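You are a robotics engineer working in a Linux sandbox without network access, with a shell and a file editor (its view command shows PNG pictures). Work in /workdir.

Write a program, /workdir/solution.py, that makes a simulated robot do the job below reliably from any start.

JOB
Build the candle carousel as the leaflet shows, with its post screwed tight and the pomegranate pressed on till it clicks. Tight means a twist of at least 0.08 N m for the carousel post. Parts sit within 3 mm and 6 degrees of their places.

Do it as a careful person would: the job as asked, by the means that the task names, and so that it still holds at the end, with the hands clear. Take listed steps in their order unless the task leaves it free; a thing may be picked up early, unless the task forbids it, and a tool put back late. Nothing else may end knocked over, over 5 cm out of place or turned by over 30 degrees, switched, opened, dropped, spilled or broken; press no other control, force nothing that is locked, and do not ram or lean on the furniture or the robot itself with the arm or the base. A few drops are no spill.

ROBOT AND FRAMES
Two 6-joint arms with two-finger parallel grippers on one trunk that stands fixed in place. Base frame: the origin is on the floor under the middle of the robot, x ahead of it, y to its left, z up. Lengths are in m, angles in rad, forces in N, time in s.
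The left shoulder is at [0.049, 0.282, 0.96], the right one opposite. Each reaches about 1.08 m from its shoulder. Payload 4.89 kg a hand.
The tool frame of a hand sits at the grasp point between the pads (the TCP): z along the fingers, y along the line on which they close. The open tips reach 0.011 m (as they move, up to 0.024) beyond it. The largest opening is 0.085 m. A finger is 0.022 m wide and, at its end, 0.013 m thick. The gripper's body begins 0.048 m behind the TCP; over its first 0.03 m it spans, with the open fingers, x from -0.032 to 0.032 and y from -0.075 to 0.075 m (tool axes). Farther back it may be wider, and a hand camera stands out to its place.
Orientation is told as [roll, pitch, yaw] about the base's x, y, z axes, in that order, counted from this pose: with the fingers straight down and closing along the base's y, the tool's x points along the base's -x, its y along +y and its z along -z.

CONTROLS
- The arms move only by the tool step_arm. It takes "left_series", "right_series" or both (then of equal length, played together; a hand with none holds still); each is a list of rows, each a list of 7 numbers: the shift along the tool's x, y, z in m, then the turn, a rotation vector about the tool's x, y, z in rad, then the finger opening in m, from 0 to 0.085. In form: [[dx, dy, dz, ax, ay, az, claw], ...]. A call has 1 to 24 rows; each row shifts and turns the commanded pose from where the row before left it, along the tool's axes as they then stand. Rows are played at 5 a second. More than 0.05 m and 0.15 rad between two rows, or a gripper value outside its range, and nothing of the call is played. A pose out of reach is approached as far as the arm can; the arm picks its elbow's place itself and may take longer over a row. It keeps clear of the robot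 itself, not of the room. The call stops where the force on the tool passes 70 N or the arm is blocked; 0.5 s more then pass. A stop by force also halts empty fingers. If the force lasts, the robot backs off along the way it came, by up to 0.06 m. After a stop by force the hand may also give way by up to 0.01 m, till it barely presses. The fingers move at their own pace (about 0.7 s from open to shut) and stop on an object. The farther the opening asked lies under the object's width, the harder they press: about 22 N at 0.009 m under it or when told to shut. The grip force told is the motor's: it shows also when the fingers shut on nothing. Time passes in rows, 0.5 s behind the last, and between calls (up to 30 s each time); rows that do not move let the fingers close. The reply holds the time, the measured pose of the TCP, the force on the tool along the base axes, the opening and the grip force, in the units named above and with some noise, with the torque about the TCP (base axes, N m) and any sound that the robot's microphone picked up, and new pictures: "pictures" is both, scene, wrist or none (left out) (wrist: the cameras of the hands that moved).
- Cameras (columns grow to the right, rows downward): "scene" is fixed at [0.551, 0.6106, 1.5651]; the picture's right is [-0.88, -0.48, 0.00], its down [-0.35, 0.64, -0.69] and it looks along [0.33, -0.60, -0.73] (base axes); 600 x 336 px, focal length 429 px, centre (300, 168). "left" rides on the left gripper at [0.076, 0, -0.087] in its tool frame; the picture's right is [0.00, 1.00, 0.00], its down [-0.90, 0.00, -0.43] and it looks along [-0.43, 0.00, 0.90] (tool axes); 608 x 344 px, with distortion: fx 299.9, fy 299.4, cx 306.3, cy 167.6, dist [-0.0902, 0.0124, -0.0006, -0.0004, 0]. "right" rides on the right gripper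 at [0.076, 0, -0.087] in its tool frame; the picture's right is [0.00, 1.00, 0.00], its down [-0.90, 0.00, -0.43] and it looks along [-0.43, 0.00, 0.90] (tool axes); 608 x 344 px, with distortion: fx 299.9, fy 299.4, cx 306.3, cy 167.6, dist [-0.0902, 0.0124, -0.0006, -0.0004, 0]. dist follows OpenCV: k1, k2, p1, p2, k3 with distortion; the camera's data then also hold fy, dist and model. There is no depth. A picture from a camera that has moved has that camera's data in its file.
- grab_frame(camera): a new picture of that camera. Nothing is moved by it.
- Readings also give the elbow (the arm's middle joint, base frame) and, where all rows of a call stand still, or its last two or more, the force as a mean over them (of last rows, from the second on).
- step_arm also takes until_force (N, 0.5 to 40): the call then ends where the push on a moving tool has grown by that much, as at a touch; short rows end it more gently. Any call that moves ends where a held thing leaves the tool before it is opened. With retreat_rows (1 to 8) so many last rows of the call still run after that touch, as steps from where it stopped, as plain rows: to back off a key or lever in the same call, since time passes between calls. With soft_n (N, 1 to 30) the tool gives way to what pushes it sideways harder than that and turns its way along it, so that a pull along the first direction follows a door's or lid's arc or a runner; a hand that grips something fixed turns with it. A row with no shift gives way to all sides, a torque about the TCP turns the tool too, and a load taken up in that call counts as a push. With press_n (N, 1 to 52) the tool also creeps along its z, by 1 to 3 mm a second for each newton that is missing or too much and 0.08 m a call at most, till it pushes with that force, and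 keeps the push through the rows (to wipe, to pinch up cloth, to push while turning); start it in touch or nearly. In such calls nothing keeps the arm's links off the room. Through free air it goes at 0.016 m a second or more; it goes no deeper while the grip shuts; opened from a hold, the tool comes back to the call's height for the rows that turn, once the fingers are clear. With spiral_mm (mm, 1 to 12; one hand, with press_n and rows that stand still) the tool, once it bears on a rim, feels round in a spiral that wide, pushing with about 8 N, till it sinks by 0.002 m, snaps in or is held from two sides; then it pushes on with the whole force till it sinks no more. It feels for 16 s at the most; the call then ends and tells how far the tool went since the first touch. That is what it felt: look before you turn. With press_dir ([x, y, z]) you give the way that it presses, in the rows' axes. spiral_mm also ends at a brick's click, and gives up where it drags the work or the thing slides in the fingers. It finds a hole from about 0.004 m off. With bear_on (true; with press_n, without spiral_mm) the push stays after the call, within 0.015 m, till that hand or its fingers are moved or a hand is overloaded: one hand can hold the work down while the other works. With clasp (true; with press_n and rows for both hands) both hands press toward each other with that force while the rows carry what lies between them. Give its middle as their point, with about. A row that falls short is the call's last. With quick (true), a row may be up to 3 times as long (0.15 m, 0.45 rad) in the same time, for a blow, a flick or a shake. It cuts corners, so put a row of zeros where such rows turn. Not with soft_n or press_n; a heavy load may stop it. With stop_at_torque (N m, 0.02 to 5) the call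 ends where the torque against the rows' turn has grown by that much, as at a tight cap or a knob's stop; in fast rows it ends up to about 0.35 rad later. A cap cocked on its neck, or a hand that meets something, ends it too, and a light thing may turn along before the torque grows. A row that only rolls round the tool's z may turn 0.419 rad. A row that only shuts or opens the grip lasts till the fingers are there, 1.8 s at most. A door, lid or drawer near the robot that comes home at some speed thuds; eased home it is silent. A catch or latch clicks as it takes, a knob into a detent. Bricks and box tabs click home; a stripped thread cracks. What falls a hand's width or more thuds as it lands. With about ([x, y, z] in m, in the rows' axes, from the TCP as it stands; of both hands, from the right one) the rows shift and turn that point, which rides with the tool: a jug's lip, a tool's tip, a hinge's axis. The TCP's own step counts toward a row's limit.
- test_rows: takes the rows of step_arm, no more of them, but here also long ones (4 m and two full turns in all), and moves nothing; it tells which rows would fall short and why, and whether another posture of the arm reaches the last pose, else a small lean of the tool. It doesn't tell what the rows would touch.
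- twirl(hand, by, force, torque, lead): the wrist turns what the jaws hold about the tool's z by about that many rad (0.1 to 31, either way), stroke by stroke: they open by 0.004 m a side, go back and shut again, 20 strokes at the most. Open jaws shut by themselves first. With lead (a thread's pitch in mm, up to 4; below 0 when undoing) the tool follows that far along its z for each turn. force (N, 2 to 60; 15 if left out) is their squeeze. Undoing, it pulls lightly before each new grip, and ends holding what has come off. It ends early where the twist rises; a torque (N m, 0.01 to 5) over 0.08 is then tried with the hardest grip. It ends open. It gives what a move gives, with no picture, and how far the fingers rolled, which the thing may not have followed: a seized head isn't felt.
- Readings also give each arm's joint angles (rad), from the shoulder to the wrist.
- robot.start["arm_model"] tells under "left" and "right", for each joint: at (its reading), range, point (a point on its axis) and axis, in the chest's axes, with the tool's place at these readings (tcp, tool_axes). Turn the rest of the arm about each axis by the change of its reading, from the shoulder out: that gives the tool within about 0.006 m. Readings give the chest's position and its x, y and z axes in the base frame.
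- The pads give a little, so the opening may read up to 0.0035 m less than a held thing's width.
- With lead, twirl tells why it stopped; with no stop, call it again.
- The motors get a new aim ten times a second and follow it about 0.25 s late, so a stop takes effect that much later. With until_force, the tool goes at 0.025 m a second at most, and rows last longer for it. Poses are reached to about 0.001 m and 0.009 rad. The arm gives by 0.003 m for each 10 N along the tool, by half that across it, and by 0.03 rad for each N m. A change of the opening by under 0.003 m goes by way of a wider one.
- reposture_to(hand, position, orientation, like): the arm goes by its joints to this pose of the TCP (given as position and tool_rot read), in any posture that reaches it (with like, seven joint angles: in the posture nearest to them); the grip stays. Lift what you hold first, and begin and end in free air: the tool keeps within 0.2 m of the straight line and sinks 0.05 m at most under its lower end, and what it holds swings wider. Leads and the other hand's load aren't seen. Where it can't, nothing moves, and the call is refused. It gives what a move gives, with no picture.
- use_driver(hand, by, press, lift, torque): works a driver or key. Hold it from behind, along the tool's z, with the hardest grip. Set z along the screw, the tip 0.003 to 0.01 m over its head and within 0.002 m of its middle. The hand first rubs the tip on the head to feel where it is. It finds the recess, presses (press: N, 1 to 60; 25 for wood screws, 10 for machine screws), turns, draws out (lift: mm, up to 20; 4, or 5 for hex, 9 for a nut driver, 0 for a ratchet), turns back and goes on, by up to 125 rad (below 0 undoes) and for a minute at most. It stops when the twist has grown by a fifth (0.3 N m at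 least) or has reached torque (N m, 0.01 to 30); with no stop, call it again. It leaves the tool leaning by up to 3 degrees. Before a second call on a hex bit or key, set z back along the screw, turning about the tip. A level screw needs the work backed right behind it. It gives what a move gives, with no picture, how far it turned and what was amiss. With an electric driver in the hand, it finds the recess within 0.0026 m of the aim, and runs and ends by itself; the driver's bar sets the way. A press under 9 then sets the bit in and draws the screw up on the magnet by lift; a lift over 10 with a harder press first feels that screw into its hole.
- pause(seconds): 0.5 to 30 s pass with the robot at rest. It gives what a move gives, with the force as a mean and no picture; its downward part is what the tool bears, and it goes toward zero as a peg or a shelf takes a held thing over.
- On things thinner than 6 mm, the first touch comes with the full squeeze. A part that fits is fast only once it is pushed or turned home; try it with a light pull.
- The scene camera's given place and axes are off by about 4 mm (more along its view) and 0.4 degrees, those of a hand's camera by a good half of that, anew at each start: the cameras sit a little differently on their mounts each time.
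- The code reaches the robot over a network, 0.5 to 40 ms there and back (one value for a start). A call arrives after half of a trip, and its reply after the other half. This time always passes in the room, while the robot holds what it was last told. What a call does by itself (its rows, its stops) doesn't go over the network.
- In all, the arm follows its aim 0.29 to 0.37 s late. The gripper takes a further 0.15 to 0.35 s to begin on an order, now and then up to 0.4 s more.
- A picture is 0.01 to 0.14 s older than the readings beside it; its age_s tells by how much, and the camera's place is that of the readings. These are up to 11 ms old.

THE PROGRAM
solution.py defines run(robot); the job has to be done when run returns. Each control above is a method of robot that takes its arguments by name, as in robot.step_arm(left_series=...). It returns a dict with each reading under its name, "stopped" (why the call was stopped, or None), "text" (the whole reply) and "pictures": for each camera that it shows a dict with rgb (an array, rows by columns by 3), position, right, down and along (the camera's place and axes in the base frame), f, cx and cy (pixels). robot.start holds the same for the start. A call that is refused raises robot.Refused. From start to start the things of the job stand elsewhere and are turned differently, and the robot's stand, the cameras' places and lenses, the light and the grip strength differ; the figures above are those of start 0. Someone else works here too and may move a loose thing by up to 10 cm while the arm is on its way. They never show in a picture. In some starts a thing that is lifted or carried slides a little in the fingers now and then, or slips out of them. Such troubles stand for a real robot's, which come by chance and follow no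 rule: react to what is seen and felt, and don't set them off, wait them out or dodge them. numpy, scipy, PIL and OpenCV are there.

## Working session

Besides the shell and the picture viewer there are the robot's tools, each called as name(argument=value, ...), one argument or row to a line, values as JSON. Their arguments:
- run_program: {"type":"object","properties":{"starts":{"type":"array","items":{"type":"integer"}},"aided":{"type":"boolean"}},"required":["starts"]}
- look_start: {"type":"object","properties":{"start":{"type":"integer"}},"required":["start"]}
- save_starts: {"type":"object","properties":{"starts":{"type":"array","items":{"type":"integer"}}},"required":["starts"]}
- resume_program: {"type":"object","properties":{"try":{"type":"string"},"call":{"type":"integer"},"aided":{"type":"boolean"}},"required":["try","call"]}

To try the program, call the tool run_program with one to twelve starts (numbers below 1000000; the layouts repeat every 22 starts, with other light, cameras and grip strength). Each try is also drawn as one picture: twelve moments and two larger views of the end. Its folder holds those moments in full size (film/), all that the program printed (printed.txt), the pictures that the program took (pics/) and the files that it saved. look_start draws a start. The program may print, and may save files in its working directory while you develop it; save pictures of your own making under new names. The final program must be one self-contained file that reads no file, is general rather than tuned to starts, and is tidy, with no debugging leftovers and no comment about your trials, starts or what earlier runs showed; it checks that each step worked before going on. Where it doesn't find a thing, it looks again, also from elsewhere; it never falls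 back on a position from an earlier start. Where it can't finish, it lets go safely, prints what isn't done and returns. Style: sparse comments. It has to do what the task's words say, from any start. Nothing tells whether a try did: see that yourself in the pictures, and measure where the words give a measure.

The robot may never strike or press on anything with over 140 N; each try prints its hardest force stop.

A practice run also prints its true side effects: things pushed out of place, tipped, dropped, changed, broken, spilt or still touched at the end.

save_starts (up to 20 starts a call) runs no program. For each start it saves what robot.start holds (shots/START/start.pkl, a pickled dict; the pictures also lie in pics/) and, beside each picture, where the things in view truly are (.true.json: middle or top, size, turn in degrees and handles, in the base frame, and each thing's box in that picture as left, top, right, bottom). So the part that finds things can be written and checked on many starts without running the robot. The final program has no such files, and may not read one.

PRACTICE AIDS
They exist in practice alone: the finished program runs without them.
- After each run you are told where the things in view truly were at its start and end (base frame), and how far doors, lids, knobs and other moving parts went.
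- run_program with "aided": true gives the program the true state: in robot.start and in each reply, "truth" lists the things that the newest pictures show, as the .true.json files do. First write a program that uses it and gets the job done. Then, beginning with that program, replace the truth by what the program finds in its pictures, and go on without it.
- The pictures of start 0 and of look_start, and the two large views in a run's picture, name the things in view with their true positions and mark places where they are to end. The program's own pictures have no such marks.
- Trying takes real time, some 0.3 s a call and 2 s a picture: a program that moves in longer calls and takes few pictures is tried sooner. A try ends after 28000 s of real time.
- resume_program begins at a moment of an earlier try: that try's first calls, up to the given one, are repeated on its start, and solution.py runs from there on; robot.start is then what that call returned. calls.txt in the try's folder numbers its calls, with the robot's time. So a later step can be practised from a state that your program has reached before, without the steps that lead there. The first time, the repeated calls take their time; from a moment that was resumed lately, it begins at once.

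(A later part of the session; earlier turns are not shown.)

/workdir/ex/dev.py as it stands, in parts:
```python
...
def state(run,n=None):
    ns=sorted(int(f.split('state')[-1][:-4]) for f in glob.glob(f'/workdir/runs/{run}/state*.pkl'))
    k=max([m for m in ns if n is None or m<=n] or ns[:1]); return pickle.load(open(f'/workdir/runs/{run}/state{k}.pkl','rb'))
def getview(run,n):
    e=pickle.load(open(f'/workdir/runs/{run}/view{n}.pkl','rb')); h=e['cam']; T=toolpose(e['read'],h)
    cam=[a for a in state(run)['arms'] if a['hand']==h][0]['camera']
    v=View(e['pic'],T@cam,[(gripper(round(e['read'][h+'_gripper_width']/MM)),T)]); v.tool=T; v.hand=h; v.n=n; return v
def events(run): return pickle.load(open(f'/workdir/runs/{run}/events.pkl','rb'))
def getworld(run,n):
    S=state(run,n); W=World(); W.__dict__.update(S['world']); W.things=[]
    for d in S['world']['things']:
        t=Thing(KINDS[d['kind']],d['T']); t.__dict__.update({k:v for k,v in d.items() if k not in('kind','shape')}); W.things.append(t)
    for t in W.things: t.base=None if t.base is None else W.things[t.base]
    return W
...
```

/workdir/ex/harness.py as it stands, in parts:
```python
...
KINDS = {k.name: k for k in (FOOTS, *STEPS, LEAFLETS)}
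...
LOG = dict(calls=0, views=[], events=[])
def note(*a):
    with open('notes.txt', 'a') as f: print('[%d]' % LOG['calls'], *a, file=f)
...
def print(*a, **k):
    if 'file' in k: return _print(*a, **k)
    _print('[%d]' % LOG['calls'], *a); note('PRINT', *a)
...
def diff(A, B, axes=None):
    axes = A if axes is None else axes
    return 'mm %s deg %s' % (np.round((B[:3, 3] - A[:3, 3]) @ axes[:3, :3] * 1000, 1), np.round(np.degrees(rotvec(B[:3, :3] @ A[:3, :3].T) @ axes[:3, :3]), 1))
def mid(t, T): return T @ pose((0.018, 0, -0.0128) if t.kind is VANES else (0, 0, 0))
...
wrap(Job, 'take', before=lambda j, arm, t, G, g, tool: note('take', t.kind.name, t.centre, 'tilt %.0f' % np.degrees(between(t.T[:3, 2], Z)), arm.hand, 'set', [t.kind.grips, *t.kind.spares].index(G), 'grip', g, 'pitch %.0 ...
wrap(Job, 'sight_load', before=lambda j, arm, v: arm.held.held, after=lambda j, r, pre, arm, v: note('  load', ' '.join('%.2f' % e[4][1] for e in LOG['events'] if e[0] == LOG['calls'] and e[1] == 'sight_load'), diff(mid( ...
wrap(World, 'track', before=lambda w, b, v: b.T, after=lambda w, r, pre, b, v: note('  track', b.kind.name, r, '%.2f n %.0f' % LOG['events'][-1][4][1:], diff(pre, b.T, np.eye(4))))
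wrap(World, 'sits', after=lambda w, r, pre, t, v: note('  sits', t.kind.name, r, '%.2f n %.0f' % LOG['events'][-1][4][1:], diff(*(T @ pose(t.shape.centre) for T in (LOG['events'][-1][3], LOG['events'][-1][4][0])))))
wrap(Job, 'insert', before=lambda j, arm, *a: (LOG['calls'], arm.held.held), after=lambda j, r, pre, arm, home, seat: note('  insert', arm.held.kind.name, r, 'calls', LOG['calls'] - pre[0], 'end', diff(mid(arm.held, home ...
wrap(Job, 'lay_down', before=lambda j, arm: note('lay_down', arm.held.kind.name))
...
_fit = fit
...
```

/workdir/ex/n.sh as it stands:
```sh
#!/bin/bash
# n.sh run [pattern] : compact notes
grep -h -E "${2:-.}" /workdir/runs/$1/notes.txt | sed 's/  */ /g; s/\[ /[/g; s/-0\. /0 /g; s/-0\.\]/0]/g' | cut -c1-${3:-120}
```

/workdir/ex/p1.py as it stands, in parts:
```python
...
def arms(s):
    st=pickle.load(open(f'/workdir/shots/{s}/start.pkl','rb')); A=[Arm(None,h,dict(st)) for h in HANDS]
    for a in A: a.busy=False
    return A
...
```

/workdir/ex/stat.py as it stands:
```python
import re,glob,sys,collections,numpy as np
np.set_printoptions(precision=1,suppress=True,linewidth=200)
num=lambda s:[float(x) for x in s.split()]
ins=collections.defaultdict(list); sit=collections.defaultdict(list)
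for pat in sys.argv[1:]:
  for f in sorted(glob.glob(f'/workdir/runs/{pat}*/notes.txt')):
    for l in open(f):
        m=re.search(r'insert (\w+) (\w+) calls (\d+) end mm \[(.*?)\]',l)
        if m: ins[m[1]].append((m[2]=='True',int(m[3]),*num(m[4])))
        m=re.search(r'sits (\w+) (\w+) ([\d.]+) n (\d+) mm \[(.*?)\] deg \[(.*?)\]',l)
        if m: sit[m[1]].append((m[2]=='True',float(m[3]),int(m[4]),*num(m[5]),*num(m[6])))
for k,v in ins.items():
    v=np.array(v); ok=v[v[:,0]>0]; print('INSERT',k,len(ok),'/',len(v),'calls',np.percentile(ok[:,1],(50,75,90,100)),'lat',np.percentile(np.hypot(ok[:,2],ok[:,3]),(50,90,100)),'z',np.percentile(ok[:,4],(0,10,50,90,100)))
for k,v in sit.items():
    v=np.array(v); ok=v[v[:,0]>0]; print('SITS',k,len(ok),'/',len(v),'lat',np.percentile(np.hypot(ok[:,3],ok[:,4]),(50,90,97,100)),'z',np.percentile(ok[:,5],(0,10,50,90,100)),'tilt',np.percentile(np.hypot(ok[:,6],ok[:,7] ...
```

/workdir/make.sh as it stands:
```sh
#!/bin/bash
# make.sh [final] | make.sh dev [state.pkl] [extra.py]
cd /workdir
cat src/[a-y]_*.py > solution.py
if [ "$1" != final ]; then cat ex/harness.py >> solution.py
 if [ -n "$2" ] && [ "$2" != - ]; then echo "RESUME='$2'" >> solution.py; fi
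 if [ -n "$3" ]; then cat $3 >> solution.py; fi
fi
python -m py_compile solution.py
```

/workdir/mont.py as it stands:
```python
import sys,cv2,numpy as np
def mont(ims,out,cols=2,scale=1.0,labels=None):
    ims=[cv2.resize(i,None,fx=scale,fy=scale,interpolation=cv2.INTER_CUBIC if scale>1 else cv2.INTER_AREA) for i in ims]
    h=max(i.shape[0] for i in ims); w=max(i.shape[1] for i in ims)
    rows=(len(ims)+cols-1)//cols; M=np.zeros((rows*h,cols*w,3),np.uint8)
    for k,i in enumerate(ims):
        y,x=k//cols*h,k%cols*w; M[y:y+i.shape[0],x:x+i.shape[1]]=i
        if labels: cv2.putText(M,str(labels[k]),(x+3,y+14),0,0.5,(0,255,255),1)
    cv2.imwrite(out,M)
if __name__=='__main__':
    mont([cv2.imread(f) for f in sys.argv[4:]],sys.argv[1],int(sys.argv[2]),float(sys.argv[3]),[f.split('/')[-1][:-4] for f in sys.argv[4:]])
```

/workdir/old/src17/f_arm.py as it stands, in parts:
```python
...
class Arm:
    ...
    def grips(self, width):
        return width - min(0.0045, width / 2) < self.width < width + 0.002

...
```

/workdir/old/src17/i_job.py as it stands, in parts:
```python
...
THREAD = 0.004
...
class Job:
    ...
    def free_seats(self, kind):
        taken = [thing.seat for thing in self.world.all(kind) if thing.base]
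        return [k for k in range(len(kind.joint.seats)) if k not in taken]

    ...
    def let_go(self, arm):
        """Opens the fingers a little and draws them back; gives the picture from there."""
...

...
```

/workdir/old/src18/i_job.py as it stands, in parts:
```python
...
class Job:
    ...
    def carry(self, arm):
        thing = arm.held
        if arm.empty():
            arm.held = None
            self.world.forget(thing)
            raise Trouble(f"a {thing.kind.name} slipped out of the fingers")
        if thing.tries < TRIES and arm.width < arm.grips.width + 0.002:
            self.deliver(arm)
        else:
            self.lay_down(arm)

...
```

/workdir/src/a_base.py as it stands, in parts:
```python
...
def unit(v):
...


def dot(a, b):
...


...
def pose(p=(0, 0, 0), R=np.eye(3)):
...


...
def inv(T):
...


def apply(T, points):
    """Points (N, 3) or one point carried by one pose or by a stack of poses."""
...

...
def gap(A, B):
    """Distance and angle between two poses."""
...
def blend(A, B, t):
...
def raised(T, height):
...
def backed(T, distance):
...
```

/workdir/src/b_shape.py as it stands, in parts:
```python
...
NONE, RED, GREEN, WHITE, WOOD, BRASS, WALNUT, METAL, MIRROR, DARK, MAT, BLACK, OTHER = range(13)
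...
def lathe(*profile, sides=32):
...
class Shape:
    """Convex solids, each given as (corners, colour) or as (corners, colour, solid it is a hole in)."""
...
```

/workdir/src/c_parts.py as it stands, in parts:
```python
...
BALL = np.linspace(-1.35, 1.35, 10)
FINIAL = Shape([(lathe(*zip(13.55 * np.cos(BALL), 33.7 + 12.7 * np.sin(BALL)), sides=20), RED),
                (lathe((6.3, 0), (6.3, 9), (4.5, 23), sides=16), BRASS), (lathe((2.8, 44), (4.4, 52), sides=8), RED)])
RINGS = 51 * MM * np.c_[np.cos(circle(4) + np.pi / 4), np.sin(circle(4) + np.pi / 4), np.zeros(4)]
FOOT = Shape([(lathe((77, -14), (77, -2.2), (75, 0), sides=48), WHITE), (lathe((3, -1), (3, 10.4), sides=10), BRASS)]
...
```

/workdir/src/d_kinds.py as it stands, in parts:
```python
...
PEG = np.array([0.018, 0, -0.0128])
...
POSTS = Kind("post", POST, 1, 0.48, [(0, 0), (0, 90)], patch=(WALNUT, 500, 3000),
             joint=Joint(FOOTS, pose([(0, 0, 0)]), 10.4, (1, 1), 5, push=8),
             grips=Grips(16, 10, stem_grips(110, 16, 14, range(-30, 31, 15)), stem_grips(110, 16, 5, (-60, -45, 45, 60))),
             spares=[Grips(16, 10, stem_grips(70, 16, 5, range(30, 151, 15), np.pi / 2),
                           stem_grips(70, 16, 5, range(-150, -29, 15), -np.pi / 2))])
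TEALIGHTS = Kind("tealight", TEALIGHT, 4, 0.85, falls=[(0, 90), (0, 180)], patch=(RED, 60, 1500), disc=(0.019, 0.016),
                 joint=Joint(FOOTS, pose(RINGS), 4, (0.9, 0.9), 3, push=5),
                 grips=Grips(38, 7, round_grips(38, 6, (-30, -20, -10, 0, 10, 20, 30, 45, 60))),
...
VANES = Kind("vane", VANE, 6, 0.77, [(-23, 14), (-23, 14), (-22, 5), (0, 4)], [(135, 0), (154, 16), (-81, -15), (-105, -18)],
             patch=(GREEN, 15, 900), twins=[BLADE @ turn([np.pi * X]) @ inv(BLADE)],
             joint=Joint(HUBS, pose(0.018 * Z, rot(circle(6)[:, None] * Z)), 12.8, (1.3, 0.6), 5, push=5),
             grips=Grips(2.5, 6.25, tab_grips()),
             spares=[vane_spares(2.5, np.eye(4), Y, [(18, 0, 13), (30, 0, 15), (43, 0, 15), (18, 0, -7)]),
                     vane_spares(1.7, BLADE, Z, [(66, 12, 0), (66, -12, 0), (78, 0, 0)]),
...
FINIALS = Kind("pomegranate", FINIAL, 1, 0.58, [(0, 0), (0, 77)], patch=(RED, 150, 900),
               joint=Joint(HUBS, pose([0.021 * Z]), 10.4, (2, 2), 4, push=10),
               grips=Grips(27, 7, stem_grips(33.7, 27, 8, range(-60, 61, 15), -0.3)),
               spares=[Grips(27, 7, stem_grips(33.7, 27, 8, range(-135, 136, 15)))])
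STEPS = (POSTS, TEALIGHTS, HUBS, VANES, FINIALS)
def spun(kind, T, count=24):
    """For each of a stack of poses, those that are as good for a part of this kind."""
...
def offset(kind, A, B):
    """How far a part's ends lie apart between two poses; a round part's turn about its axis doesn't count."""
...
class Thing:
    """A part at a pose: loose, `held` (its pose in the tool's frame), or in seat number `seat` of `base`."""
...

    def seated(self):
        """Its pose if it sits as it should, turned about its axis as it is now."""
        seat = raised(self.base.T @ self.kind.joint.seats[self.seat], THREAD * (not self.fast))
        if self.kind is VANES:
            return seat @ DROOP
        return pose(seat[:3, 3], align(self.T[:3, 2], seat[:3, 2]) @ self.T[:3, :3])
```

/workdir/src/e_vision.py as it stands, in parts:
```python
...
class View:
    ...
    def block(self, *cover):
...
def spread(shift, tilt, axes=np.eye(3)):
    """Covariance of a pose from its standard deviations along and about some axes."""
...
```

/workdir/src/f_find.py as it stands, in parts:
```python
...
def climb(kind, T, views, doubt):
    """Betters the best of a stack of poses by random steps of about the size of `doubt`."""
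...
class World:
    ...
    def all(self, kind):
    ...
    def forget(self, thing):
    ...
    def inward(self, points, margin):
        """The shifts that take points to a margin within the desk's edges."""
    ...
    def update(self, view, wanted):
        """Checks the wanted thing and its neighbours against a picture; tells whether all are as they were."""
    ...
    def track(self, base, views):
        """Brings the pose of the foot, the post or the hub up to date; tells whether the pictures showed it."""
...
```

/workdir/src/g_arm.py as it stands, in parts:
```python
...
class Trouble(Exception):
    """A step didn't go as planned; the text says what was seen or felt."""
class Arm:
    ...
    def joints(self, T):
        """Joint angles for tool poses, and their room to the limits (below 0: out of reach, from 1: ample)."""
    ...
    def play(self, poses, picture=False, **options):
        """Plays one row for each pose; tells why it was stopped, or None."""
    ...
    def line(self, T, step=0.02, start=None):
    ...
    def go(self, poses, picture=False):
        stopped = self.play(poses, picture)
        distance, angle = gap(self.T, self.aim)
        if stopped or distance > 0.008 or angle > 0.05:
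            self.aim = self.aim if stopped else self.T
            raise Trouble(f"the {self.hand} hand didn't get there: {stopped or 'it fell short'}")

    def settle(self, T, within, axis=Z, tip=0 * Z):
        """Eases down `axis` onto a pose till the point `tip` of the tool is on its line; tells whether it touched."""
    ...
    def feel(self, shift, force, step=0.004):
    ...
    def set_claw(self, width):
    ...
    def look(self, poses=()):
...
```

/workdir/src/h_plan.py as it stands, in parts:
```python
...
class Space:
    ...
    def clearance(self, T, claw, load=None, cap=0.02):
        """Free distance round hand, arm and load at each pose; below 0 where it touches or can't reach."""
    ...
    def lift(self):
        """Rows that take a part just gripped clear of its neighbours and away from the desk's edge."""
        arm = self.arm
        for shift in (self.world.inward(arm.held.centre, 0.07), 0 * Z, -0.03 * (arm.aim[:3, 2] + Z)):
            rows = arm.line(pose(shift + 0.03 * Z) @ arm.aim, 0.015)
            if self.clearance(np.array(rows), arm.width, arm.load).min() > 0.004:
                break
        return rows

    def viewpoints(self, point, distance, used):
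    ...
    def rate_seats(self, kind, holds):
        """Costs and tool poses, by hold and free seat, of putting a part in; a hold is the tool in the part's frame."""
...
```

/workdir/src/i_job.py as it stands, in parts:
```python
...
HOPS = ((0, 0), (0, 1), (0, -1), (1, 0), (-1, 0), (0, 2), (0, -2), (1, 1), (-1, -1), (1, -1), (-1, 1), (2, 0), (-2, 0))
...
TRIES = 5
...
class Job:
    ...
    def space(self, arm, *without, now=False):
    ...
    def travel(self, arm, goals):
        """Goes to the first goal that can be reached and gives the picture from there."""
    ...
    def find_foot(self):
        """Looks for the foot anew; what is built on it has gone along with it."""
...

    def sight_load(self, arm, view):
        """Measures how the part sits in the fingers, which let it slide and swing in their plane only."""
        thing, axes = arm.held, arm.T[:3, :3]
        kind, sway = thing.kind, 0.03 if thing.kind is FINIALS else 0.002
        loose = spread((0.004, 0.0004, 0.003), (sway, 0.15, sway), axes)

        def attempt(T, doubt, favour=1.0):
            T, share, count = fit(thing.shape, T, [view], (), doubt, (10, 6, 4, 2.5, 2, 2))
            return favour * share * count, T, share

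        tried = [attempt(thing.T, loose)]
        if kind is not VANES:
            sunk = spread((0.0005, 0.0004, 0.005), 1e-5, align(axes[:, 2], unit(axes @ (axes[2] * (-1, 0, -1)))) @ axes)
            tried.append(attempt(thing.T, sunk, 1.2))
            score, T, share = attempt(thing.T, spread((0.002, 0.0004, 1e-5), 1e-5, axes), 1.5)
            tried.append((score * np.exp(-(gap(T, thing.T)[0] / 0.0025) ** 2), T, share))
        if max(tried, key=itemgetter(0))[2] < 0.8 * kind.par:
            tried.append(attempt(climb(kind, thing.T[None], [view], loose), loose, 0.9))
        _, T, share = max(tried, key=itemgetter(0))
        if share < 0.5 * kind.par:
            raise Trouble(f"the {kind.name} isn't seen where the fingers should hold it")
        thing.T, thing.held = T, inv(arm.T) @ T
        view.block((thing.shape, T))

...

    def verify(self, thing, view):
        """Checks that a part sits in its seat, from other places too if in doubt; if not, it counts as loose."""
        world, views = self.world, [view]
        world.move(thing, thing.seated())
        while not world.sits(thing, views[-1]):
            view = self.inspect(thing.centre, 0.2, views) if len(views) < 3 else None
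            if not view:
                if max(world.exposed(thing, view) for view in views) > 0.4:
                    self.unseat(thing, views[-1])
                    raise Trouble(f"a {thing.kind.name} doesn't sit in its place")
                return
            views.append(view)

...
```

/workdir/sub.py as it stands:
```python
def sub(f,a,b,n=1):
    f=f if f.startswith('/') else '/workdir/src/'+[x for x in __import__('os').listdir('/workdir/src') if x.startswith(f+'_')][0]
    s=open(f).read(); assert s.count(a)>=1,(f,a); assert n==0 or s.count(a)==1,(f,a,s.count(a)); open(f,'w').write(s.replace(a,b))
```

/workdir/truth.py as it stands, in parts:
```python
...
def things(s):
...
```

```bash
cd /workdir; for x in 0:245,247 18:263,275 21:259,264 9:508,510 7:470,475; do sed -n "${x#*:}p" runs/019_start${x%:*}/moves.txt | awk '{printf "%s %s %s%s%s %s %s| ", $1,$6,$9,$10,$11,($18=="stopped"?"S":"-"), ($NF=="snap"?"SNAP":"")} END{print ""}'; done; sed -n '243,246p' runs/019_start2/moves.txt | cut -c1-200; ex/n.sh 019_start2 '^\[(23.|24.)\]' 110 | grep -v load | head
```

```text
245 3} [0.7716,-0.0181,0.9626] - | 246 2} [0.7706,-0.0174,0.9586] - | 247 10} [0.7714,-0.018,0.951] - SNAP| 
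263 3} [0.7312,0.0297,0.9598] - | 264 3} [0.7314,0.031,0.9611] - | 265 3} [0.732,0.0315,0.9617] - | 266 3} [0.7319,0.0313,0.9607] - | 267 2} [0.7312,0.0317,0.9549] - | 268 10} [0.7324,0.0319,0.9513] S | 269 t 0.0315,0.9621]F - | 270 3} [0.7295,0.0324,0.9616] - | 271 3} [0.7297,0.0316,0.96] - | 272 3} [0.7289,0.0322,0.962] - | 273 3} [0.7297,0.0316,0.9602] - | 274 2} [0.7307,0.032,0.9579] S | 275 10} [0.7302,0.0306,0.9517] S SNAP| 
259 3} [0.7,-0.0997,0.9592] - | 260 3} [0.7002,-0.0997,0.9591] - | 261 3} [0.6999,-0.0987,0.9591] - | 262 3} [0.7008,-0.0985,0.9592] - | 263 2} [0.7013,-0.0996,0.9538] - | 264 10} [0.7004,-0.0991,0.9475] S SNAP| 
508 3} [0.7265,0.0312,0.9648] - | 509 2} [0.7264,0.0312,0.9596] - | 510 10} [0.7264,0.0305,0.9523] - SNAP| 
470 3} [0.7195,0.0212,0.9575] - | 471 3} [0.7187,0.0206,0.9567] - | 472 3} [0.7176,0.0223,0.9577] - | 473 3} [0.7183,0.0216,0.9578] - | 474 2} [0.7186,0.0213,0.9521] - | 475 10} [0.7185,0.0215,0.9446] - SNAP| 
243 step_arm right 17 {} t 729.7 [0.442, -0.2869, 1.08] F [0.3, 0.5, 0.3] w 0.0083 
244 step_arm left 20 {'pictures': 'wrist'} t 734.5 [0.941, 0.3649, 0.8348] F [0.3, 0.8, 0.0] w 0.0147 
245 step_arm left 3 {'pictures': 'wrist'} t 736.1 [0.9424, 0.3543, 0.8365] F [0.4, 0.5, 0.2] w 0.0147 
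246 step_arm left 6 {'until_force': 4} t 738.4 [0.942, 0.3564, 0.8111] F [0.5, -0.4, -0.4] w 0.0147 
[233] track hub True 0.90 n 139 mm [-1. -0.7 0.6] deg [1.5 -0.8 0.2]
[240] insert vane True calls 6 end mm [0.9 0 -0.6] deg [-0.2 -0.1 -0.1]
[242] track hub True 0.83 n 39 mm [-0.2 0.1 -0.5] deg [-1.6 1.7 0.8]
[242] sits vane True 0.96 n 256 mm [0.7 -0.4 -0.8] deg [-2.3 1. -0.1]
[242] take vane [0.955 0.354 0.744] tilt 33 left set 0 grip 47 pitch 15 skew 0.6 lean 10
[244] PRINT the left hand didn't get there: it fell short
[244] take vane [0.955 0.354 0.744] tilt 33 left set 0 grip 47 pitch 15 skew 0.6 lean 10
[245] refit vane True offset 1.1 tilt 31
```

```bash
cd /workdir; for f in runs/01[89]_*; do grep -h "slipped" $f/notes.txt | while read l; do n=$(echo $l | sed 's/\[\([0-9]*\)\].*/\1/'); echo "== $f $l"; awk -v n=$n -F'[][]' '$2<=n && /take/ {t=$0} END{print t}' $f/notes.txt | cut -c1-120; sed -n "$((n-3)),$((n+1))p" $f/moves.txt | sed 's/step_arm//; s/stopped in row/S/; s/(.*hand)//; s/; the comm.*\(heard\)/ \1/' | cut -c1-150; done; done
```

```text
== runs/018_start2 [127] PRINT a tealight slipped out of the fingers
[57] take tealight [0.881 0.095 0.747] tilt 0 left set 0 grip 2 pitch -10 skew 0.0 lean 10
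124  left 4 {'until_force': 3} t 362.0 [0.6899, -0.0068, 0.7992] F [0.0, 0.5, 0.1] w 0.0278 
125  left 6 {'until_force': 2} t 363.2 [0.69, -0.0064, 0.798] F [0.1, 0.7, -0.1] w 0.0278 S 4 : the force on the tool changed by as much as was asked;
126  left 1 {} t 364.1 [0.691, -0.0064, 0.8013] F [0.0, -0.5, -0.8] w 0.0278 
127  left 2 {} t 365.1 [0.6915, -0.0068, 0.8316] F [0.8, -0.6, 0.1] w 0.0278 
128  left 4 {'pictures': 'wrist'} t 366.6 [0.6689, -0.006, 0.8847] F [-0.6, 0.0, -0.1] w 0.0278 
== runs/018_start2 [241] PRINT a vane slipped out of the fingers
[234] take vane [0.612 0.17  0.742] tilt 40 left set 0 grip 36 pitch 0 skew 0.0 lean 40
238  left 2 {} t 606.2 [0.584, 0.1618, 0.7688] F [-0.1, 0.0, -0.2] w 0.0023 
239  left 3 {'until_force': 12} t 607.5 [0.584, 0.162, 0.7771] F [-0.4, 0.5, -0.8] w 0.0023 
240  left 2 {} t 608.5 [0.5679, 0.1717, 0.7995] F [-0.5, -0.3, 0.4] w 0.0039  heard: thud
241  left 15 {'pictures': 'wrist'} t 609.9 [0.5695, 0.1725, 0.7983] F [1.3, 0.4, -0.6] w 0.0 S 1 : the held thing left the tool heard: thud
242  left 10 {'pictures': 'wrist'} t 612.6 [0.5459, 0.1505, 0.8737] F [-0.3, 0.6, 0.3] w 0.0 
== runs/019_start2 [151] PRINT a vane slipped out of the fingers
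[144] take vane [0.612 0.17  0.742] tilt 40 left set 0 grip 37 pitch 0 skew 0.2 lean 29
148  left 4 {'until_force': 3} t 502.2 [0.5874, 0.16, 0.7708] F [0.5, 0.1, -0.2] w 0.0151 
149  left 2 {} t 503.7 [0.5876, 0.1602, 0.7714] F [0.8, -0.2, 2.8] w 0.0027 
150  left 3 {'until_force': 12} t 504.9 [0.5868, 0.1601, 0.7798] F [-0.9, -0.3, -0.4] w 0.0021 
151  left 3 {} t 506.1 [0.5872, 0.1601, 0.8094] F [0.2, 1.1, -0.1] w 0.0001 
152  left 9 {'pictures': 'wrist'} t 507.2 [0.5871, 0.1599, 0.8098] F [0.5, 0.1, 0.6] w 0.0001 S 1 : the held thing left the tool heard: thud, thud, th
== runs/019_start21 [226] PRINT a vane slipped out of the fingers
[215] take vane [0.47  0.119 0.749] tilt 27 right set 0 grip 36 pitch 0 skew 0.0 lean 27
223  right 2 {} t 656.5 [0.4822, 0.1341, 0.7818] F [0.4, 0.2, 0.7] w 0.0025 
224  right 3 {'until_force': 12} t 657.7 [0.4821, 0.1338, 0.7902] F [-0.1, 0.2, -0.5] w 0.0025 
225  right 3 {} t 658.9 [0.4825, 0.1341, 0.8205] F [-0.9, 0.0, 0.0] w 0.0025 
226  right 17 {'pictures': 'wrist'} t 661.5 [0.5737, 0.0672, 0.9291] F [-0.4, 0.2, 1.2] w 0.0 S 7 : the held thing left the tool; the commanded pose i
227  right 5 {'pictures': 'wrist'} t 663.6 [0.564, 0.0683, 0.8845] F [-0.3, -0.5, 0.4] w 0.0 
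== runs/019_start9 [269] PRINT a vane slipped out of the fingers
[263] take vane [ 0.683 -0.105  0.748] tilt 26 left set 0 grip 39 pitch 0 skew 0.6 lean 17
266  left 9 {'until_force': 3} t 632.2 [0.6932, -0.1128, 0.7842] F [0.4, -0.7, 0.7] w 0.0142 
267  left 2 {} t 633.9 [0.6945, -0.1124, 0.7874] F [1.1, 1.4, 6.0] w 0.0036 
268  left 3 {'until_force': 12} t 635.1 [0.6932, -0.1123, 0.7918] F [0.1, 2.6, -1.3] w 0.0026 
269  left 2 {} t 636.2 [0.6927, -0.1038, 0.8209] F [-0.1, -0.3, -0.5] w 0.0 
270  left 16 {} t 637.3 [0.6927, -0.104, 0.8204] F [0.4, 0.1, -1.1] w 0.0 S 1 : the held thing left the tool; the commanded pose is now the measured o
== runs/019_start9 [318] PRINT a vane slipped out of the fingers
[309] take vane [ 0.825 -0.2    0.754] tilt 7 right set 0 grip 36 pitch 0 skew 0.0 lean 7
315  right 4 {'until_force': 3} t 738.4 [0.8232, -0.2188, 0.7885] F [-0.2, 0.4, 0.4] w 0.015 
316  right 2 {} t 740.1 [0.823, -0.2187, 0.7886] F [-0.5, -0.3, 0.5] w 0.0025 
317  right 4 {'until_force': 12} t 741.5 [0.8242, -0.2183, 0.8038] F [-0.7, 0.0, 0.1] w 0.0025 
318  right 3 {} t 742.7 [0.8243, -0.2177, 0.8337] F [-0.6, 0.6, -0.6] w 0.0 
319  right 4 {'pictures': 'wrist'} t 744.0 [0.8249, -0.2181, 0.8325] F [-0.1, -1.1, -0.4] w 0.0 S 1 : the held thing left the tool; the commanded pose
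```

```bash
cd /workdir; cat > /tmp/e4.py <<'EOF'
import sys; sys.path.insert(0,'/workdir')
from sub import sub
sub('c','''FINIAL = Shape([(lathe(*zip(13.55 * np.cos(BALL), 33.7 + 12.7 * np.sin(BALL)), sides=20), RED),
                (lathe((6.3, 0), (6.3, 9), (4.5, 23), sides=16), BRASS), (lathe((2.8, 44), (4.4, 52), sides=8), RED)])
''','''FINIAL = Shape([(lathe(*zip(13.9 * np.cos(BALL) ** 0.9, 33.85 + 12.5 * np.sin(BALL)), sides=20), RED),
                (lathe((6.45, 0), (6.55, 9), (4.6, 23), sides=16), BRASS), (lathe((2.5, 44), (4.35, 52.1), sides=8), RED)])
''')
sub('d','(0.9, 0.9), 3, push=5','(0.9, 0.9), 2.5, push=5')
s=open('/workdir/src/i_job.py').read()
a=s.index('    def sight_load('); b=s.index('    def verify(')
s=s[:a]+'''    def sight_load(self, arm, view, felt=False):
        """Measures how the part sits in the fingers, in whose plane it may slide and swing; `felt`: its height is known."""
        thing, across = arm.held, arm.T[:3, 1]
        kind, axes = thing.kind, np.c_[np.cross(across, Z), across, Z]
        sway, sink = 0.03 if kind is FINIALS else 0.002, 0.0003 if felt else 0.004
        loose = spread((0.004, 0.0004, sink), (sway, 0.15, sway), axes)

        def attempt(start, doubt, favour, reach=np.inf):
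            T, share, count = fit(thing.shape, start, [view], (), doubt, (10, 6, 4, 2.5, 2, 2))
            return favour * share * count * np.exp(-(gap(T, start)[0] / reach) ** 2), T, share

        tried = [attempt(thing.T, loose, 1), attempt(climb(kind, thing.T[None], [view], loose), loose, 0.9)]
        if kind is not VANES:
            tried += [attempt(thing.T, spread((0.0005, 0.0004, sink), 1e-5, axes), 1.2),
                      attempt(thing.T, spread((0.002, 0.0004, 1e-5), 1e-5, axes), 1.5, np.inf if felt else 0.0025)]
        _, T, share = max(tried, key=itemgetter(0))
        if share < 0.5 * kind.par:
            raise Trouble(f"the {kind.name} isn't seen where the fingers should hold it")
        thing.T, thing.held = T, inv(arm.T) @ T
        view.block((thing.shape, T))

    def look_past(self, arm, tool, aside):
        """Pictures from both sides of a tool pose, where hand and load don't hide what lies under it."""
        views, heights = [], np.array([0.03, 0.045, 0.06, 0.09])
        for T in sorted(tool @ pose([aside * Y, -aside * Y]), key=lambda T: gap(T, arm.aim)[0]):
            goals = np.vstack([raised(P, heights) for P in blend(tool, T, (1, 0.6))])
            goals = goals[self.space(arm).clearance(goals, arm.claw, arm.load) > 0.01]
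            views.append(self.travel(arm, [*goals[:3], raised(tool, 0.03)]))
            self.sight_load(arm, views[-1])
        return views

    def deliver(self, arm):
        thing, world = arm.held, self.world
        kind, joint, base = thing.kind, thing.kind.joint, world.base(thing.kind)
        thing.tries += 1
        cost, tools = self.space(arm, base).rate_seats(kind, inv(thing.held)[None])
        if cost.min() == np.inf:
            thing.tries = TRIES
            raise Trouble(f"the {kind.name} can't be put in as it is held")
        number, tool = world.free_seats(kind)[cost.argmin()], tools[0, cost.argmin()]
        if not world.track(base, self.look_past(arm, raised(tool, joint.depth), 0.04 + 0.01 * thing.tries)):
            if thing.tries > 1:
                self.find_foot()
            raise Trouble(f"the {base.kind.name} isn't seen where it was")
        seat = base.T @ joint.seats[number]
        home = thing.tool_for(seat, tool)
        if np.greater(gap(home, tool), (0.008, 0.15)).any():
            return
        self.sight_load(arm, self.travel(arm, raised(home, joint.depth + np.array([0.03, 0.05]))))
        if not self.insert(arm, seat):
            thing.tries += 1
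            arm.go(arm.line(raised(arm.aim, 0.03)))
            raise Trouble(f"the {kind.name} didn't go in")
        thing.base, thing.seat, thing.fast, thing.tries = base, number, kind is not POSTS, 0
        self.verify(thing, arm.let_go(0.006))

    def insert(self, arm, seat):
        """Lowers the held part into its seat; where it lands on the rim, it is lifted, seen anew and tried a little aside."""
        thing, kind, joint, axis = arm.held, arm.held.kind, arm.held.kind.joint, seat[:3, 2]
        end, hops, arm.heard = PEG * (kind is VANES), list(HOPS), ""

        def height():
            return apply(thing.T, end)[2] - apply(seat, end)[2]

        for _ in HOPS:
            before, home = thing.held, thing.tool_for(seat, arm.aim)
            above = pose(seat[:3, :3] @ np.r_[hops.pop(0) * joint.play, joint.depth + 0.002]) @ home
            if not arm.settle(above, 0.00035, axis, apply(thing.held, end)):
                arm.feel(-0.0055 * axis, 2, 0.001)
            if height() < joint.depth - 0.0012:
                arm.feel(-(height() + 0.002 + 0.0003 * joint.push) * axis, joint.push, 0.0015)
            if "snap" in arm.heard if kind is FINIALS else height() < 0.0024 + THREAD * (kind is POSTS):
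                return True
            # The rim tells what the camera hardly can: how low the part hangs.
            excess = height() - joint.depth
            if excess > 0.008:
                break
            if excess > 0.001:
                thing.held = inv(arm.T) @ raised(thing.T, -excess)
            view = arm.look(arm.line(raised(arm.aim, 0.005 + max(-excess, 0)), 0.004))
            self.sight_load(arm, view, felt=excess > 0.001)
            if offset(kind, before, thing.held) > 0.0015:
                hops = list(HOPS)
        return False

'''+s[b:]
open('/workdir/src/i_job.py','w').write(s)
sub('d','''    def seated(self):''','''    def tool_for(self, T, near):
        """Of the tool poses that bring the held part to a pose, the one turned most like `near`."""
        tools = spun(self.kind, T[None], 360)[0] @ inv(self.held)
        return tools[dot(tools[:, :3, :3], near[:3, :3]).sum(1).argmax()]

    def seated(self):''')
sub('g','''        stopped = self.play(poses, picture)
        distance, angle = gap(self.T, self.aim)
        if stopped or distance > 0.008 or angle > 0.05:
            self.aim = self.aim if stopped else self.T
            raise Trouble(f"the {self.hand} hand didn't get there: {stopped or 'it fell short'}")
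''','''        for rows in (poses, [poses[-1]] * 4):
            stopped = self.play(rows, picture)
            if stopped:
                raise Trouble(f"the {self.hand} hand didn't get there: {stopped}")
            if np.less(gap(self.T, self.aim), (0.006, 0.04)).all():
                return
        self.aim = self.T
        raise Trouble(f"the {self.hand} hand fell short")
''')
sub('g','''                self.world.forget(thing)
''','''                self.world.forget(thing)
                self.set_claw(self.grips.width + 0.006)
''')
sub('h','''        for shift in (self.world.inward(arm.held.centre, 0.07), 0 * Z, -0.03 * (arm.aim[:3, 2] + Z)):
            rows = arm.line(pose(shift + 0.03 * Z) @ arm.aim, 0.015)
            if self.clearance(np.array(rows), arm.width, arm.load).min() > 0.004:
                break
        return rows
''','''        inward = self.world.inward(arm.held.centre, 0.08)
        for shift in (inward, inward / 2, 0 * Z, -0.03 * (arm.aim[:3, 2] + Z)):
            rows = pose(np.linspace(0.012 * Z, shift + 0.03 * Z, 4)) @ arm.aim
            if self.clearance(rows, arm.width, arm.load).min() > 0.004:
                break
        return list(rows)
''')
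sub('/workdir/ex/harness.py',"before=lambda j, arm, v: arm.held.held, after=lambda j, r, pre, arm, v: note('  load',","before=lambda j, arm, v, **k: arm.held.held, after=lambda j, r, pre, arm, v, **k: note('  load' + '(felt)' * bool(k.get('felt')),")
sub('/workdir/ex/harness.py',"after=lambda j, r, pre, arm, home, seat: note('  insert', arm.held.kind.name, r, 'calls', LOG['calls'] - pre[0], 'end', diff(mid(arm.held, home @ pre[1]), mid(arm.held, arm.T @ pre[1]), seat)))","after=lambda j, r, pre, arm, seat: note('  insert', arm.held.kind.name, r, 'calls', LOG['calls'] - pre[0], 'end', diff(mid(arm.held, arm.held.tool_for(seat, arm.aim) @ arm.held.held), mid(arm.held, arm.held.T), seat)))")
EOF
python /tmp/e4.py; cd ex; cat > s2.py <<'EOF'
from dev import *
import types
rec=[]; _fit=fit
def fit(*a):
    r=_fit(*a); rec.append(r); return r
kinds=sys.argv[1].split(',')
for run in sys.argv[2:]:
    seen=set(); last=None
    for e in events(run):
        if e[1]!='sight_load' or e[0] in seen or e[2][:3] not in kinds: continue
        seen.add(e[0]); v=getview(run,e[0]); t=Thing(KINDS[e[2]],e[3])
        if last and e[0]==last[0]+1: t.T=v.tool@last[1]
        t.held=H=inv(v.tool)@t.T; arm=types.SimpleNamespace(held=t,T=v.tool); rec.clear()
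        try: Job.sight_load(None,arm,v)
        except Trouble as x: print(x)
        last=e[0],t.held
        if offset(t.kind,H,t.held)>0.0008 or e[2][:3]=='pom': print(run[4:],e[0],e[2][:4],' '.join('%.2f/%.0f'%r[1:] for r in rec),diff(H,t.held))
EOF
python s2.py pom,pos,tea,hub 019_start{0,2,7,9,18,21} | sed 's/  */ /g'
```

```text
start0 119 hub mm [-0.9 0. 0.2] deg [ 0. -0. -0.]
start0 242 pome mm [ 0.4 -0.2 -0.2] deg [ 0. 0. -0.]
start0 243 pome mm [-0. 0. 0.] deg [ 0. -0. -0.]
start0 244 pome mm [ 0.1 -0. -0. ] deg [ 0. -0. -0.]
start2 97 teal mm [1.1 0.1 0.2] deg [-0. 0. -0.]
start7 100 teal mm [-0.5 -0.1 -0.7] deg [-0. -0. 0.]
start7 280 pome mm [ 0. -0. -0.] deg [ 0. -0. 0.]
start7 281 pome mm [-0. -0. 0.] deg [ 0. -0. 0.]
start7 282 pome mm [ 0. -0.1 0. ] deg [ 0. -0. -0.]
start7 283 pome mm [0.1 0.1 0. ] deg [ 0. -0. 0.]
start7 365 pome mm [ 1.2 -2.7 2.6] deg [4.6 8.1 0.6]
start7 366 pome mm [21.4 -2.1 -7.3] deg [ 2.7 36.8 -4.6]
start7 367 pome mm [-0. -0. -0.] deg [-0. -0. 0.]
start7 368 pome mm [ 0.1 -0. 0. ] deg [-0. 0. 0.]
start7 467 pome mm [ 0.1 0.2 -0.2] deg [-0. 0. 0.]
start7 468 pome mm [-0.1 0.1 0.2] deg [-0. -0. 0.]
start7 469 pome mm [-0.4 0. 0.7] deg [-0. -0. 0.]
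start9 87 teal mm [-0.3 0.1 3.2] deg [-0. -0. -0.]
start9 99 teal mm [-0.8 0. 0.1] deg [-0. -0. 0.]
start9 237 teal mm [1.2 0. 4.2] deg [ 0. 0. -0.]
start9 505 pome mm [ 0.3 0.1 -0.1] deg [-0. 0. 0.]
start9 506 pome mm [ 0.1 0. -0. ] deg [-0. -0. 0.]
start9 507 pome mm [-0.1 -0.1 0. ] deg [-0. -0. 0.]
start18 114 hub mm [-1.1 0.1 1.4] deg [-0. -0. -0.]
start18 260 pome mm [-0.1 0. -0. ] deg [-0. -0. 0.]
start18 261 pome mm [-0. -0.1 -0. ] deg [ 0. -0. 0.]
start18 262 pome mm [0.1 0. 0. ] deg [-0. -0. 0.]
start21 257 pome mm [-1.3 1.1 -2.7] deg [-2. -0.7 0.5]
start21 258 pome mm [ 0. -0. -0.] deg [ 0. 0. -0.]
```

```bash
cd /workdir; ./make.sh dev
```

```text
(no output)
```

run_program(
  starts=[2,4,11,12],
)

```text
start 2: the program ran to its end; ended at 846 s after 291 calls; force stops 0; side effects: none; picture: runs/020_start2/film.png
truly, at the start (base frame, m): red tealight middle [0.881, 0.095, 0.751], turned -161.0 degrees; red tealight middle [0.761, -0.085, 0.751], turned 165.0 degrees; red tealight middle [0.919, -0.161, 0.751], turned 174.0 degrees; red tealight middle [0.807, -0.301, 0.751], turned 175.0 degrees; slotted wooden hub middle [0.774, 0.347, 0.748], turned -52.0 degrees; melon vane middle [0.612, 0.17, 0.741], turned 65.0 degrees; melon vane middle [0.954, 0.353, 0.744], turned -41.0 degrees; melon vane middle [0.732, 0.158, 0.748], turned 11.0 degrees; melon vane middle [0.729, -0.277, 0.748], turned 92.0 degrees; melon vane middle [0.679, -0.184, 0.748], turned -29.0 degrees; melon vane middle [0.894, -0.068, 0.748], turned 163.0 degrees; carousel post middle [0.895, 0.03, 0.817], turned 0.0 degrees; pomegranate finial middle [0.648, -0.076, 0.765], turned 73.0 degrees; marble carousel foot middle [0.73, 0.03, 0.753],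 turned -90.0 degrees; carousel board middle [0.785, 0.03, 0.746], turned -90.0 degrees
truly, at the end (base frame, m): red tealight middle [0.693, -0.006, 0.769], turned -131.0 degrees; red tealight middle [0.693, 0.066, 0.769], turned -169.0 degrees; red tealight middle [0.765, -0.007, 0.769], turned -99.0 degrees; red tealight middle [0.766, 0.066, 0.769], turned -97.0 degrees; slotted wooden hub middle [0.729, 0.03, 0.891], turned -65.0 degrees; melon vane middle [0.759, 0.072, 0.903], turned 55.0 degrees; melon vane middle [0.78, 0.024, 0.903], turned -6.0 degrees; melon vane middle [0.678, 0.035, 0.903], turned 175.0 degrees; melon vane middle [0.709, 0.077, 0.903], turned 115.0 degrees; melon vane middle [0.699, -0.011, 0.903], turned -125.0 degrees; melon vane middle [0.75, -0.017, 0.903], turned -65.0 degrees; carousel post middle [0.729, 0.03, 0.835], turned 8.0 degrees; pomegranate finial middle [0.729, 0.03, 0.929], turned 170.0 degrees
[171] a vane slipped out of the fingers
[238] the vane can't be put in as it is held
[291] The carousel is built.
[291] cpu 167 s, time 846.1

start 4: the program ran to its end; ended at 809 s after 269 calls; force stops 0; side effects: none; picture: runs/020_start4/film.png
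truly, at the start (base frame, m): red tealight middle [0.905, 0.291, 0.747], turned 88.0 degrees; red tealight middle [0.813, 0.244, 0.751], turned 99.0 degrees; red tealight middle [0.947, -0.413, 0.749], turned 17.0 degrees; red tealight middle [0.882, -0.313, 0.751], turned 33.0 degrees; slotted wooden hub middle [0.862, -0.005, 0.748], turned 16.0 degrees; melon vane middle [0.651, 0.172, 0.746], turned -157.0 degrees; melon vane middle [0.917, 0.136, 0.747], turned 23.0 degrees; melon vane middle [0.81, 0.146, 0.759], turned 90.0 degrees; melon vane middle [0.642, -0.269, 0.743], turned -44.0 degrees; melon vane middle [0.893, -0.198, 0.748], turned 74.0 degrees; melon vane middle [0.759, -0.403, 0.743], turned 38.0 degrees; carousel post middle [0.895, -0.07, 0.817], turned 0.0 degrees; pomegranate finial middle [0.873, -0.118, 0.765], turned -103.0 degrees; marble carousel foot middle [0.73, -0.07, 0.753], turned -90.0 degrees; carousel board middle [0.785, -0.07, 0.746], turned -90.0 degrees
truly, at the end (base frame, m): red tealight middle [0.769, -0.035, 0.769], turned -99.0 degrees; red tealight middle [0.691, -0.103, 0.769], turned 95.0 degrees; red tealight middle [0.763, -0.107, 0.769], turned 94.0 degrees; red tealight middle [0.696, -0.03, 0.769], turned 32.0 degrees; slotted wooden hub middle [0.73, -0.069, 0.891], turned -24.0 degrees; melon vane middle [0.777, -0.091, 0.903], turned -24.0 degrees; melon vane middle [0.735, -0.12, 0.903], turned -85.0 degrees; melon vane middle [0.684, -0.047, 0.903], turned 156.0 degrees; melon vane middle [0.726, -0.018, 0.903], turned 96.0 degrees; melon vane middle [0.688, -0.099, 0.903], turned -144.0 degrees; melon vane middle [0.772, -0.039, 0.903], turned 36.0 degrees; carousel post middle [0.73, -0.069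, 0.835], turned 1.0 degrees; pomegranate finial middle [0.73, -0.069, 0.929], turned 166.0 degrees
[269] The carousel is built.
[269] cpu 144 s, time 809.3

start 11: the program ran to its end; ended at 755 s after 260 calls; force stops 0; side effects: none; picture: runs/020_start11/film.png
truly, at the start (base frame, m): red tealight middle [0.798, 0.35, 0.751], turned 86.0 degrees; red tealight middle [0.742, 0.353, 0.751], turned -79.0 degrees; red tealight middle [0.874, -0.319, 0.751], turned 114.0 degrees; red tealight middle [1.04, -0.264, 0.742], turned -74.0 degrees; slotted wooden hub middle [0.966, 0.311, 0.744], turned -6.0 degrees; melon vane middle [0.654, 0.347, 0.743], turned 1.0 degrees; melon vane middle [0.878, 0.396, 0.743], turned -166.0 degrees; melon vane middle [0.855, 0.22, 0.748], turned 56.0 degrees; melon vane middle [0.635, -0.211, 0.748], turned -98.0 degrees; melon vane middle [0.786, -0.234, 0.748], turned 144.0 degrees; melon vane middle [0.61, -0.102, 0.742], turned 56.0 degrees; carousel post middle [0.895, 0.03, 0.817], turned 0.0 degrees; pomegranate finial middle [0.815, -0.083, 0.765], turned -177.0 degrees; marble carousel foot middle [0.73, 0.03, 0.753], turned -90.0 degrees; carousel board middle [0.785, 0.03, 0.746], turned -90.0 degrees
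truly, at the end (base frame, m): red tealight middle [0.696, 0.067, 0.769], turned 82.0 degrees; red tealight middle [0.768, 0.064, 0.769], turned -93.0 degrees; red tealight middle [0.766, -0.008, 0.769], turned -165.0 degrees; red tealight middle [0.692, -0.005, 0.769], turned -71.0 degrees; slotted wooden hub middle [0.73, 0.03, 0.891], turned -12.0 degrees; melon vane middle [0.715, 0.079, 0.903], turned 108.0 degrees; melon vane middle [0.78, 0.019, 0.903], turned -12.0 degrees; melon vane middle [0.765, 0.068, 0.903], turned 48.0 degrees; melon vane middle [0.745, -0.019, 0.903], turned -72.0 degrees; melon vane middle [0.695, -0.008, 0.903], turned -132.0 degrees; melon vane middle [0.68, 0.041, 0.903], turned 168.0 degrees; carousel post middle [0.73, 0.03, 0.835], turned 2.0 degrees; pomegranate finial middle [0.73, 0.03, 0.929], turned 118.0 degrees
[218] a vane slipped out of the fingers
[260] The carousel is built.
[260] cpu 123 s, time 755.3

start 12: the program ran to its end; ended at 802 s after 255 calls; force stops 0; side effects: none; picture: runs/020_start12/film.png
truly, at the start (base frame, m): red tealight middle [0.657, 0.232, 0.751], turned 147.0 degrees; red tealight middle [0.807, 0.152, 0.751], turned 90.0 degrees; red tealight middle [0.679, -0.201, 0.751], turned 173.0 degrees; red tealight middle [0.771, -0.193, 0.751], turned -10.0 degrees; slotted wooden hub middle [0.906, 0.033, 0.748], turned 48.0 degrees; melon vane middle [0.813, 0.081, 0.748], turned -19.0 degrees; melon vane middle [0.772, 0.242, 0.748], turned -42.0 degrees; melon vane middle [0.883, 0.279, 0.747], turned 163.0 degrees; melon vane middle [0.662, -0.352, 0.748], turned 7.0 degrees; melon vane middle [0.875, -0.433, 0.743], turned 16.0 degrees; melon vane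 middle [0.849, -0.249, 0.748], turned 58.0 degrees; carousel post middle [0.895, -0.07, 0.817], turned 0.0 degrees; pomegranate finial middle [0.847, -0.052, 0.765], turned -140.0 degrees; marble carousel foot middle [0.73, -0.07, 0.753], turned -90.0 degrees
truly, at the end (base frame, m): red tealight middle [0.693, -0.035, 0.769], turned 73.0 degrees; red tealight middle [0.694, -0.106, 0.769], turned 23.0 degrees; red tealight middle [0.767, -0.034, 0.769], turned 93.0 degrees; red tealight middle [0.767, -0.106, 0.769], turned -53.0 degrees; slotted wooden hub middle [0.73, -0.071, 0.891], turned 39.0 degrees; melon vane middle [0.689, -0.102, 0.903], turned -141.0 degrees; melon vane middle [0.682, -0.052, 0.903], turned 159.0 degrees; melon vane middle [0.77, -0.039, 0.903], turned 39.0 degrees; melon vane middle [0.778, -0.089, 0.903], turned -21.0 degrees; melon vane middle [0.738, -0.121, 0.903], turned -81.0 degrees; melon vane middle [0.723, -0.02, 0.903], turned 99.0 degrees; carousel post middle [0.73, -0.07, 0.835], turned 1.0 degrees; pomegranate finial middle [0.778, 0.195, 0.751], turned -133.0 degrees
[250] no free way for the left hand
[250] no free way for the left hand
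[250] no free way for the left hand
[250] no free way for the left hand
[250] no free way for the left hand
[255] Not done: pomegranate.
[255] cpu 202 s, time 802.4
```

```bash
cd /workdir; ex/n.sh 020_start12 . 120 | tail -14; sed -n '246,252p' runs/020_start12/moves.txt | cut -c1-140; echo; ex/n.sh 020_start2 '^\[(22[5-9]|23.|24.)\]' 120 | grep -v "sits\|track"; python ex/stat.py 020
```

```text
[239] insert vane True calls 3 end mm [0.7 -0.1 -0.8] deg [-0.1 0.2 0.4]
[241] track hub True 0.86 n 27 mm [-0.2 0.1 -0.4] deg [-0.1 -0.4 -0.6]
[241] sits vane True 0.90 n 271 mm [0.9 0.9 -0.6] deg [-1.6 0.1 1. ]
[241] take pomegranate [0.847 -0.052 0.765] tilt 0 left set 0 grip 8 pitch 60 skew 0.0 lean 60
[243] refit pomegranate True offset 0.7 tilt 0
[250] PRINT no free way for the left hand
[250] PRINT no free way for the left hand
[250] PRINT no free way for the left hand
[250] PRINT no free way for the left hand
[250] PRINT no free way for the left hand
[250] lay_down pomegranate
[254] refit pomegranate False offset 0.0 tilt 77
[255] PRINT Not done: pomegranate.
[255] PRINT cpu 202 s, time 802.4
246 step_arm left 4 {'until_force': 3} t 750.1 [0.8416, -0.0405, 0.7813] F [0.2, -0.4, 0.4] w 0.0407 
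247 step_arm left 4 {'until_force': 3} t 751.5 [0.8413, -0.0396, 0.7804] F [-0.6, -0.3, -0.2] w 0.0407 
248 step_arm left 2 {} t 753.2 [0.8414, -0.0395, 0.7806] F [-0.3, -0.6, -0.3] w 0.0268 
249 step_arm left 4 {'until_force': 12} t 754.7 [0.8411, -0.0384, 0.7941] F [0.2, 0.7, -0.2] w 0.0268 
250 step_arm left 4 {} t 756.2 [0.8417, -0.0393, 0.8242] F [0.0, 0.0, -0.3] w 0.0268 
251 step_arm left 16 {'pictures': 'wrist'} t 790.0 [0.6771, 0.1881, 0.8303] F [0.0, 0.5, 0.1] w 0.0268 
252 step_arm left 16 {'until_force': 2} t 794.0 [0.6774, 0.1882, 0.7856] F [0.0, -0.8, 0.8] w 0.0268 

[226] take vane [0.955 0.353 0.744] tilt 33 left set 0 grip 49 pitch 30 skew 0.2 lean 16
[228] refit vane True offset 1.4 tilt 33
[237] load 0.91 0.89 mm [0.1 0.4 -1.1] deg [-0.1 0.5 0 ]
[238] load 0.88 0.89 mm [0. 0. -0.1] deg [-0.1 -0.3 0 ]
[238] PRINT the vane can't be put in as it is held
[238] lay_down vane
[243] refit vane True offset 23.4 tilt 28
[243] take vane [0.696 0.288 0.75 ] tilt 28 left set 0 grip 36 pitch 0 skew 0.0 lean 28
[244] refit vane True offset 1.7 tilt 27
INSERT post 4 / 4 calls [4.5 5.2 5.7 6. ] lat [0.4 0.6 0.6] z [3.9 3.9 4.  4.  4. ]
INSERT tealight 16 / 16 calls [ 4.5  6.   6.  20. ] lat [0.6 1.  1.1] z [-0.5 -0.2  0.1  0.3  0.8]
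INSERT hub 4 / 4 calls [6.  6.5 7.4 8. ] lat [0.5 0.7 0.7] z [-0.2 -0.2 -0.1 -0.   0. ]
INSERT vane 24 / 24 calls [ 6.  6.  6. 12.] lat [0.5 0.8 0.9] z [-1.8 -1.3 -0.5  0.7  1.2]
INSERT pomegranate 3 / 3 calls [6. 6. 6. 6.] lat [0.4 0.6 0.7] z [-0.8 -0.7 -0.5 -0.   0.1]
SITS post 8 / 8 lat [0.4 0.9 1.2 1.4] z [-0.6 -0.3  0.1  0.6  0.9] tilt [0.2 0.3 0.4]
SITS tealight 18 / 18 lat [0.4 1.3 1.8 2.1] z [-0.8 -0.7 -0.2  0.5  0.7] tilt [0.8 3.2 6.7]
SITS hub 4 / 4 lat [0.8 1.1 1.1 1.1] z [-0.9 -0.8 -0.5 -0.3 -0.3] tilt [0.7 0.8 0.9]
SITS vane 42 / 42 lat [1.8 3.  3.5 3.9] z [-1.6 -1.1 -0.2  0.7  1.1] tilt [1.7 2.7 4.2]
SITS pomegranate 6 / 6 lat [0.6 0.9 1.1 1.1] z [-0.7 -0.6 -0.3 -0.2 -0.1] tilt [0.6 1.4 1.8]
```

```bash
cd /workdir; cat > ex/lj.py <<'EOF'
from dev import *
ALLGRIPS=[g for k in STEPS for g in (k.grips,*k.spares)]
def getjob(run,n):
    S=state(run,n); read=S['read']; job=Job.__new__(Job); job.__dict__.update(S['rest']); W=job.world=getworld(run,n); job.arms=[]
    for d in S['arms']:
        a=Arm(None,d['hand'],read,W); a.__dict__.update({k:v for k,v in d.items() if k not in('robot','readings','world')}); a.held=None if a.held is None else W.things[a.held]; a.grips=None if a.grips is None else ALLGRIPS[a.grips]; job.arms.append(a)
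    return job
EOF
cd ex; cat > /tmp/r1.py <<'EOF'
from lj import *
job=getjob('020_start12',250); W=job.world; arm=job.arms[0]; t=arm.held
cost,tools=job.space(arm,W.base(t.kind)).rate_seats(t.kind,inv(t.held)[None]); tool=tools[0,cost.argmin()]
sp=job.space(arm,now=True); goal=raised(tool,0.04)
print(cost,arm.aim,tool,sep='\n'); print(arm.joints(np.array([arm.aim,goal]))); print(sp.clearance(np.array([arm.aim,goal]),arm.claw,arm.load))
for nm,T in (('start',arm.aim),('goal',goal)):
    inward=unit((arm.base-T[:3,3])*(1,1,0))
    print(nm,'back',[sp.clearance(backed(T,np.array([d])),arm.claw,arm.load)[0].round(3) for d in (0.03,0.06,0.1,0.15)])
    for back in (0,0.07,0.16): print(back,sp.clearance(pose([up*Z+back*inward for up in (0.04,0.09,0.15,0.22,0.29)])@T,arm.claw,arm.load))
EOF
PYTHONPATH=. python /tmp/r1.py
```

```text
Traceback (most recent call last):
  File "/tmp/r1.py", line 1, in <module>
    from lj import *
  File "/workdir/ex/lj.py", line 1, in <module>
    from dev import *
  File "/workdir/ex/dev.py", line 4, in <module>
    for _f in sorted(glob.glob('/workdir/src/[a-y]_*.py')): exec(compile(open(_f).read(),_f,'exec'))
                                                            ~~~~^^^^^^^^^^^^^^^^^^^^^^^^^^^^^^^^^^^^
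  File "/workdir/src/a_base.py", line 9, in <module>
    import cv2
ModuleNotFoundError: No module named 'cv2'
```

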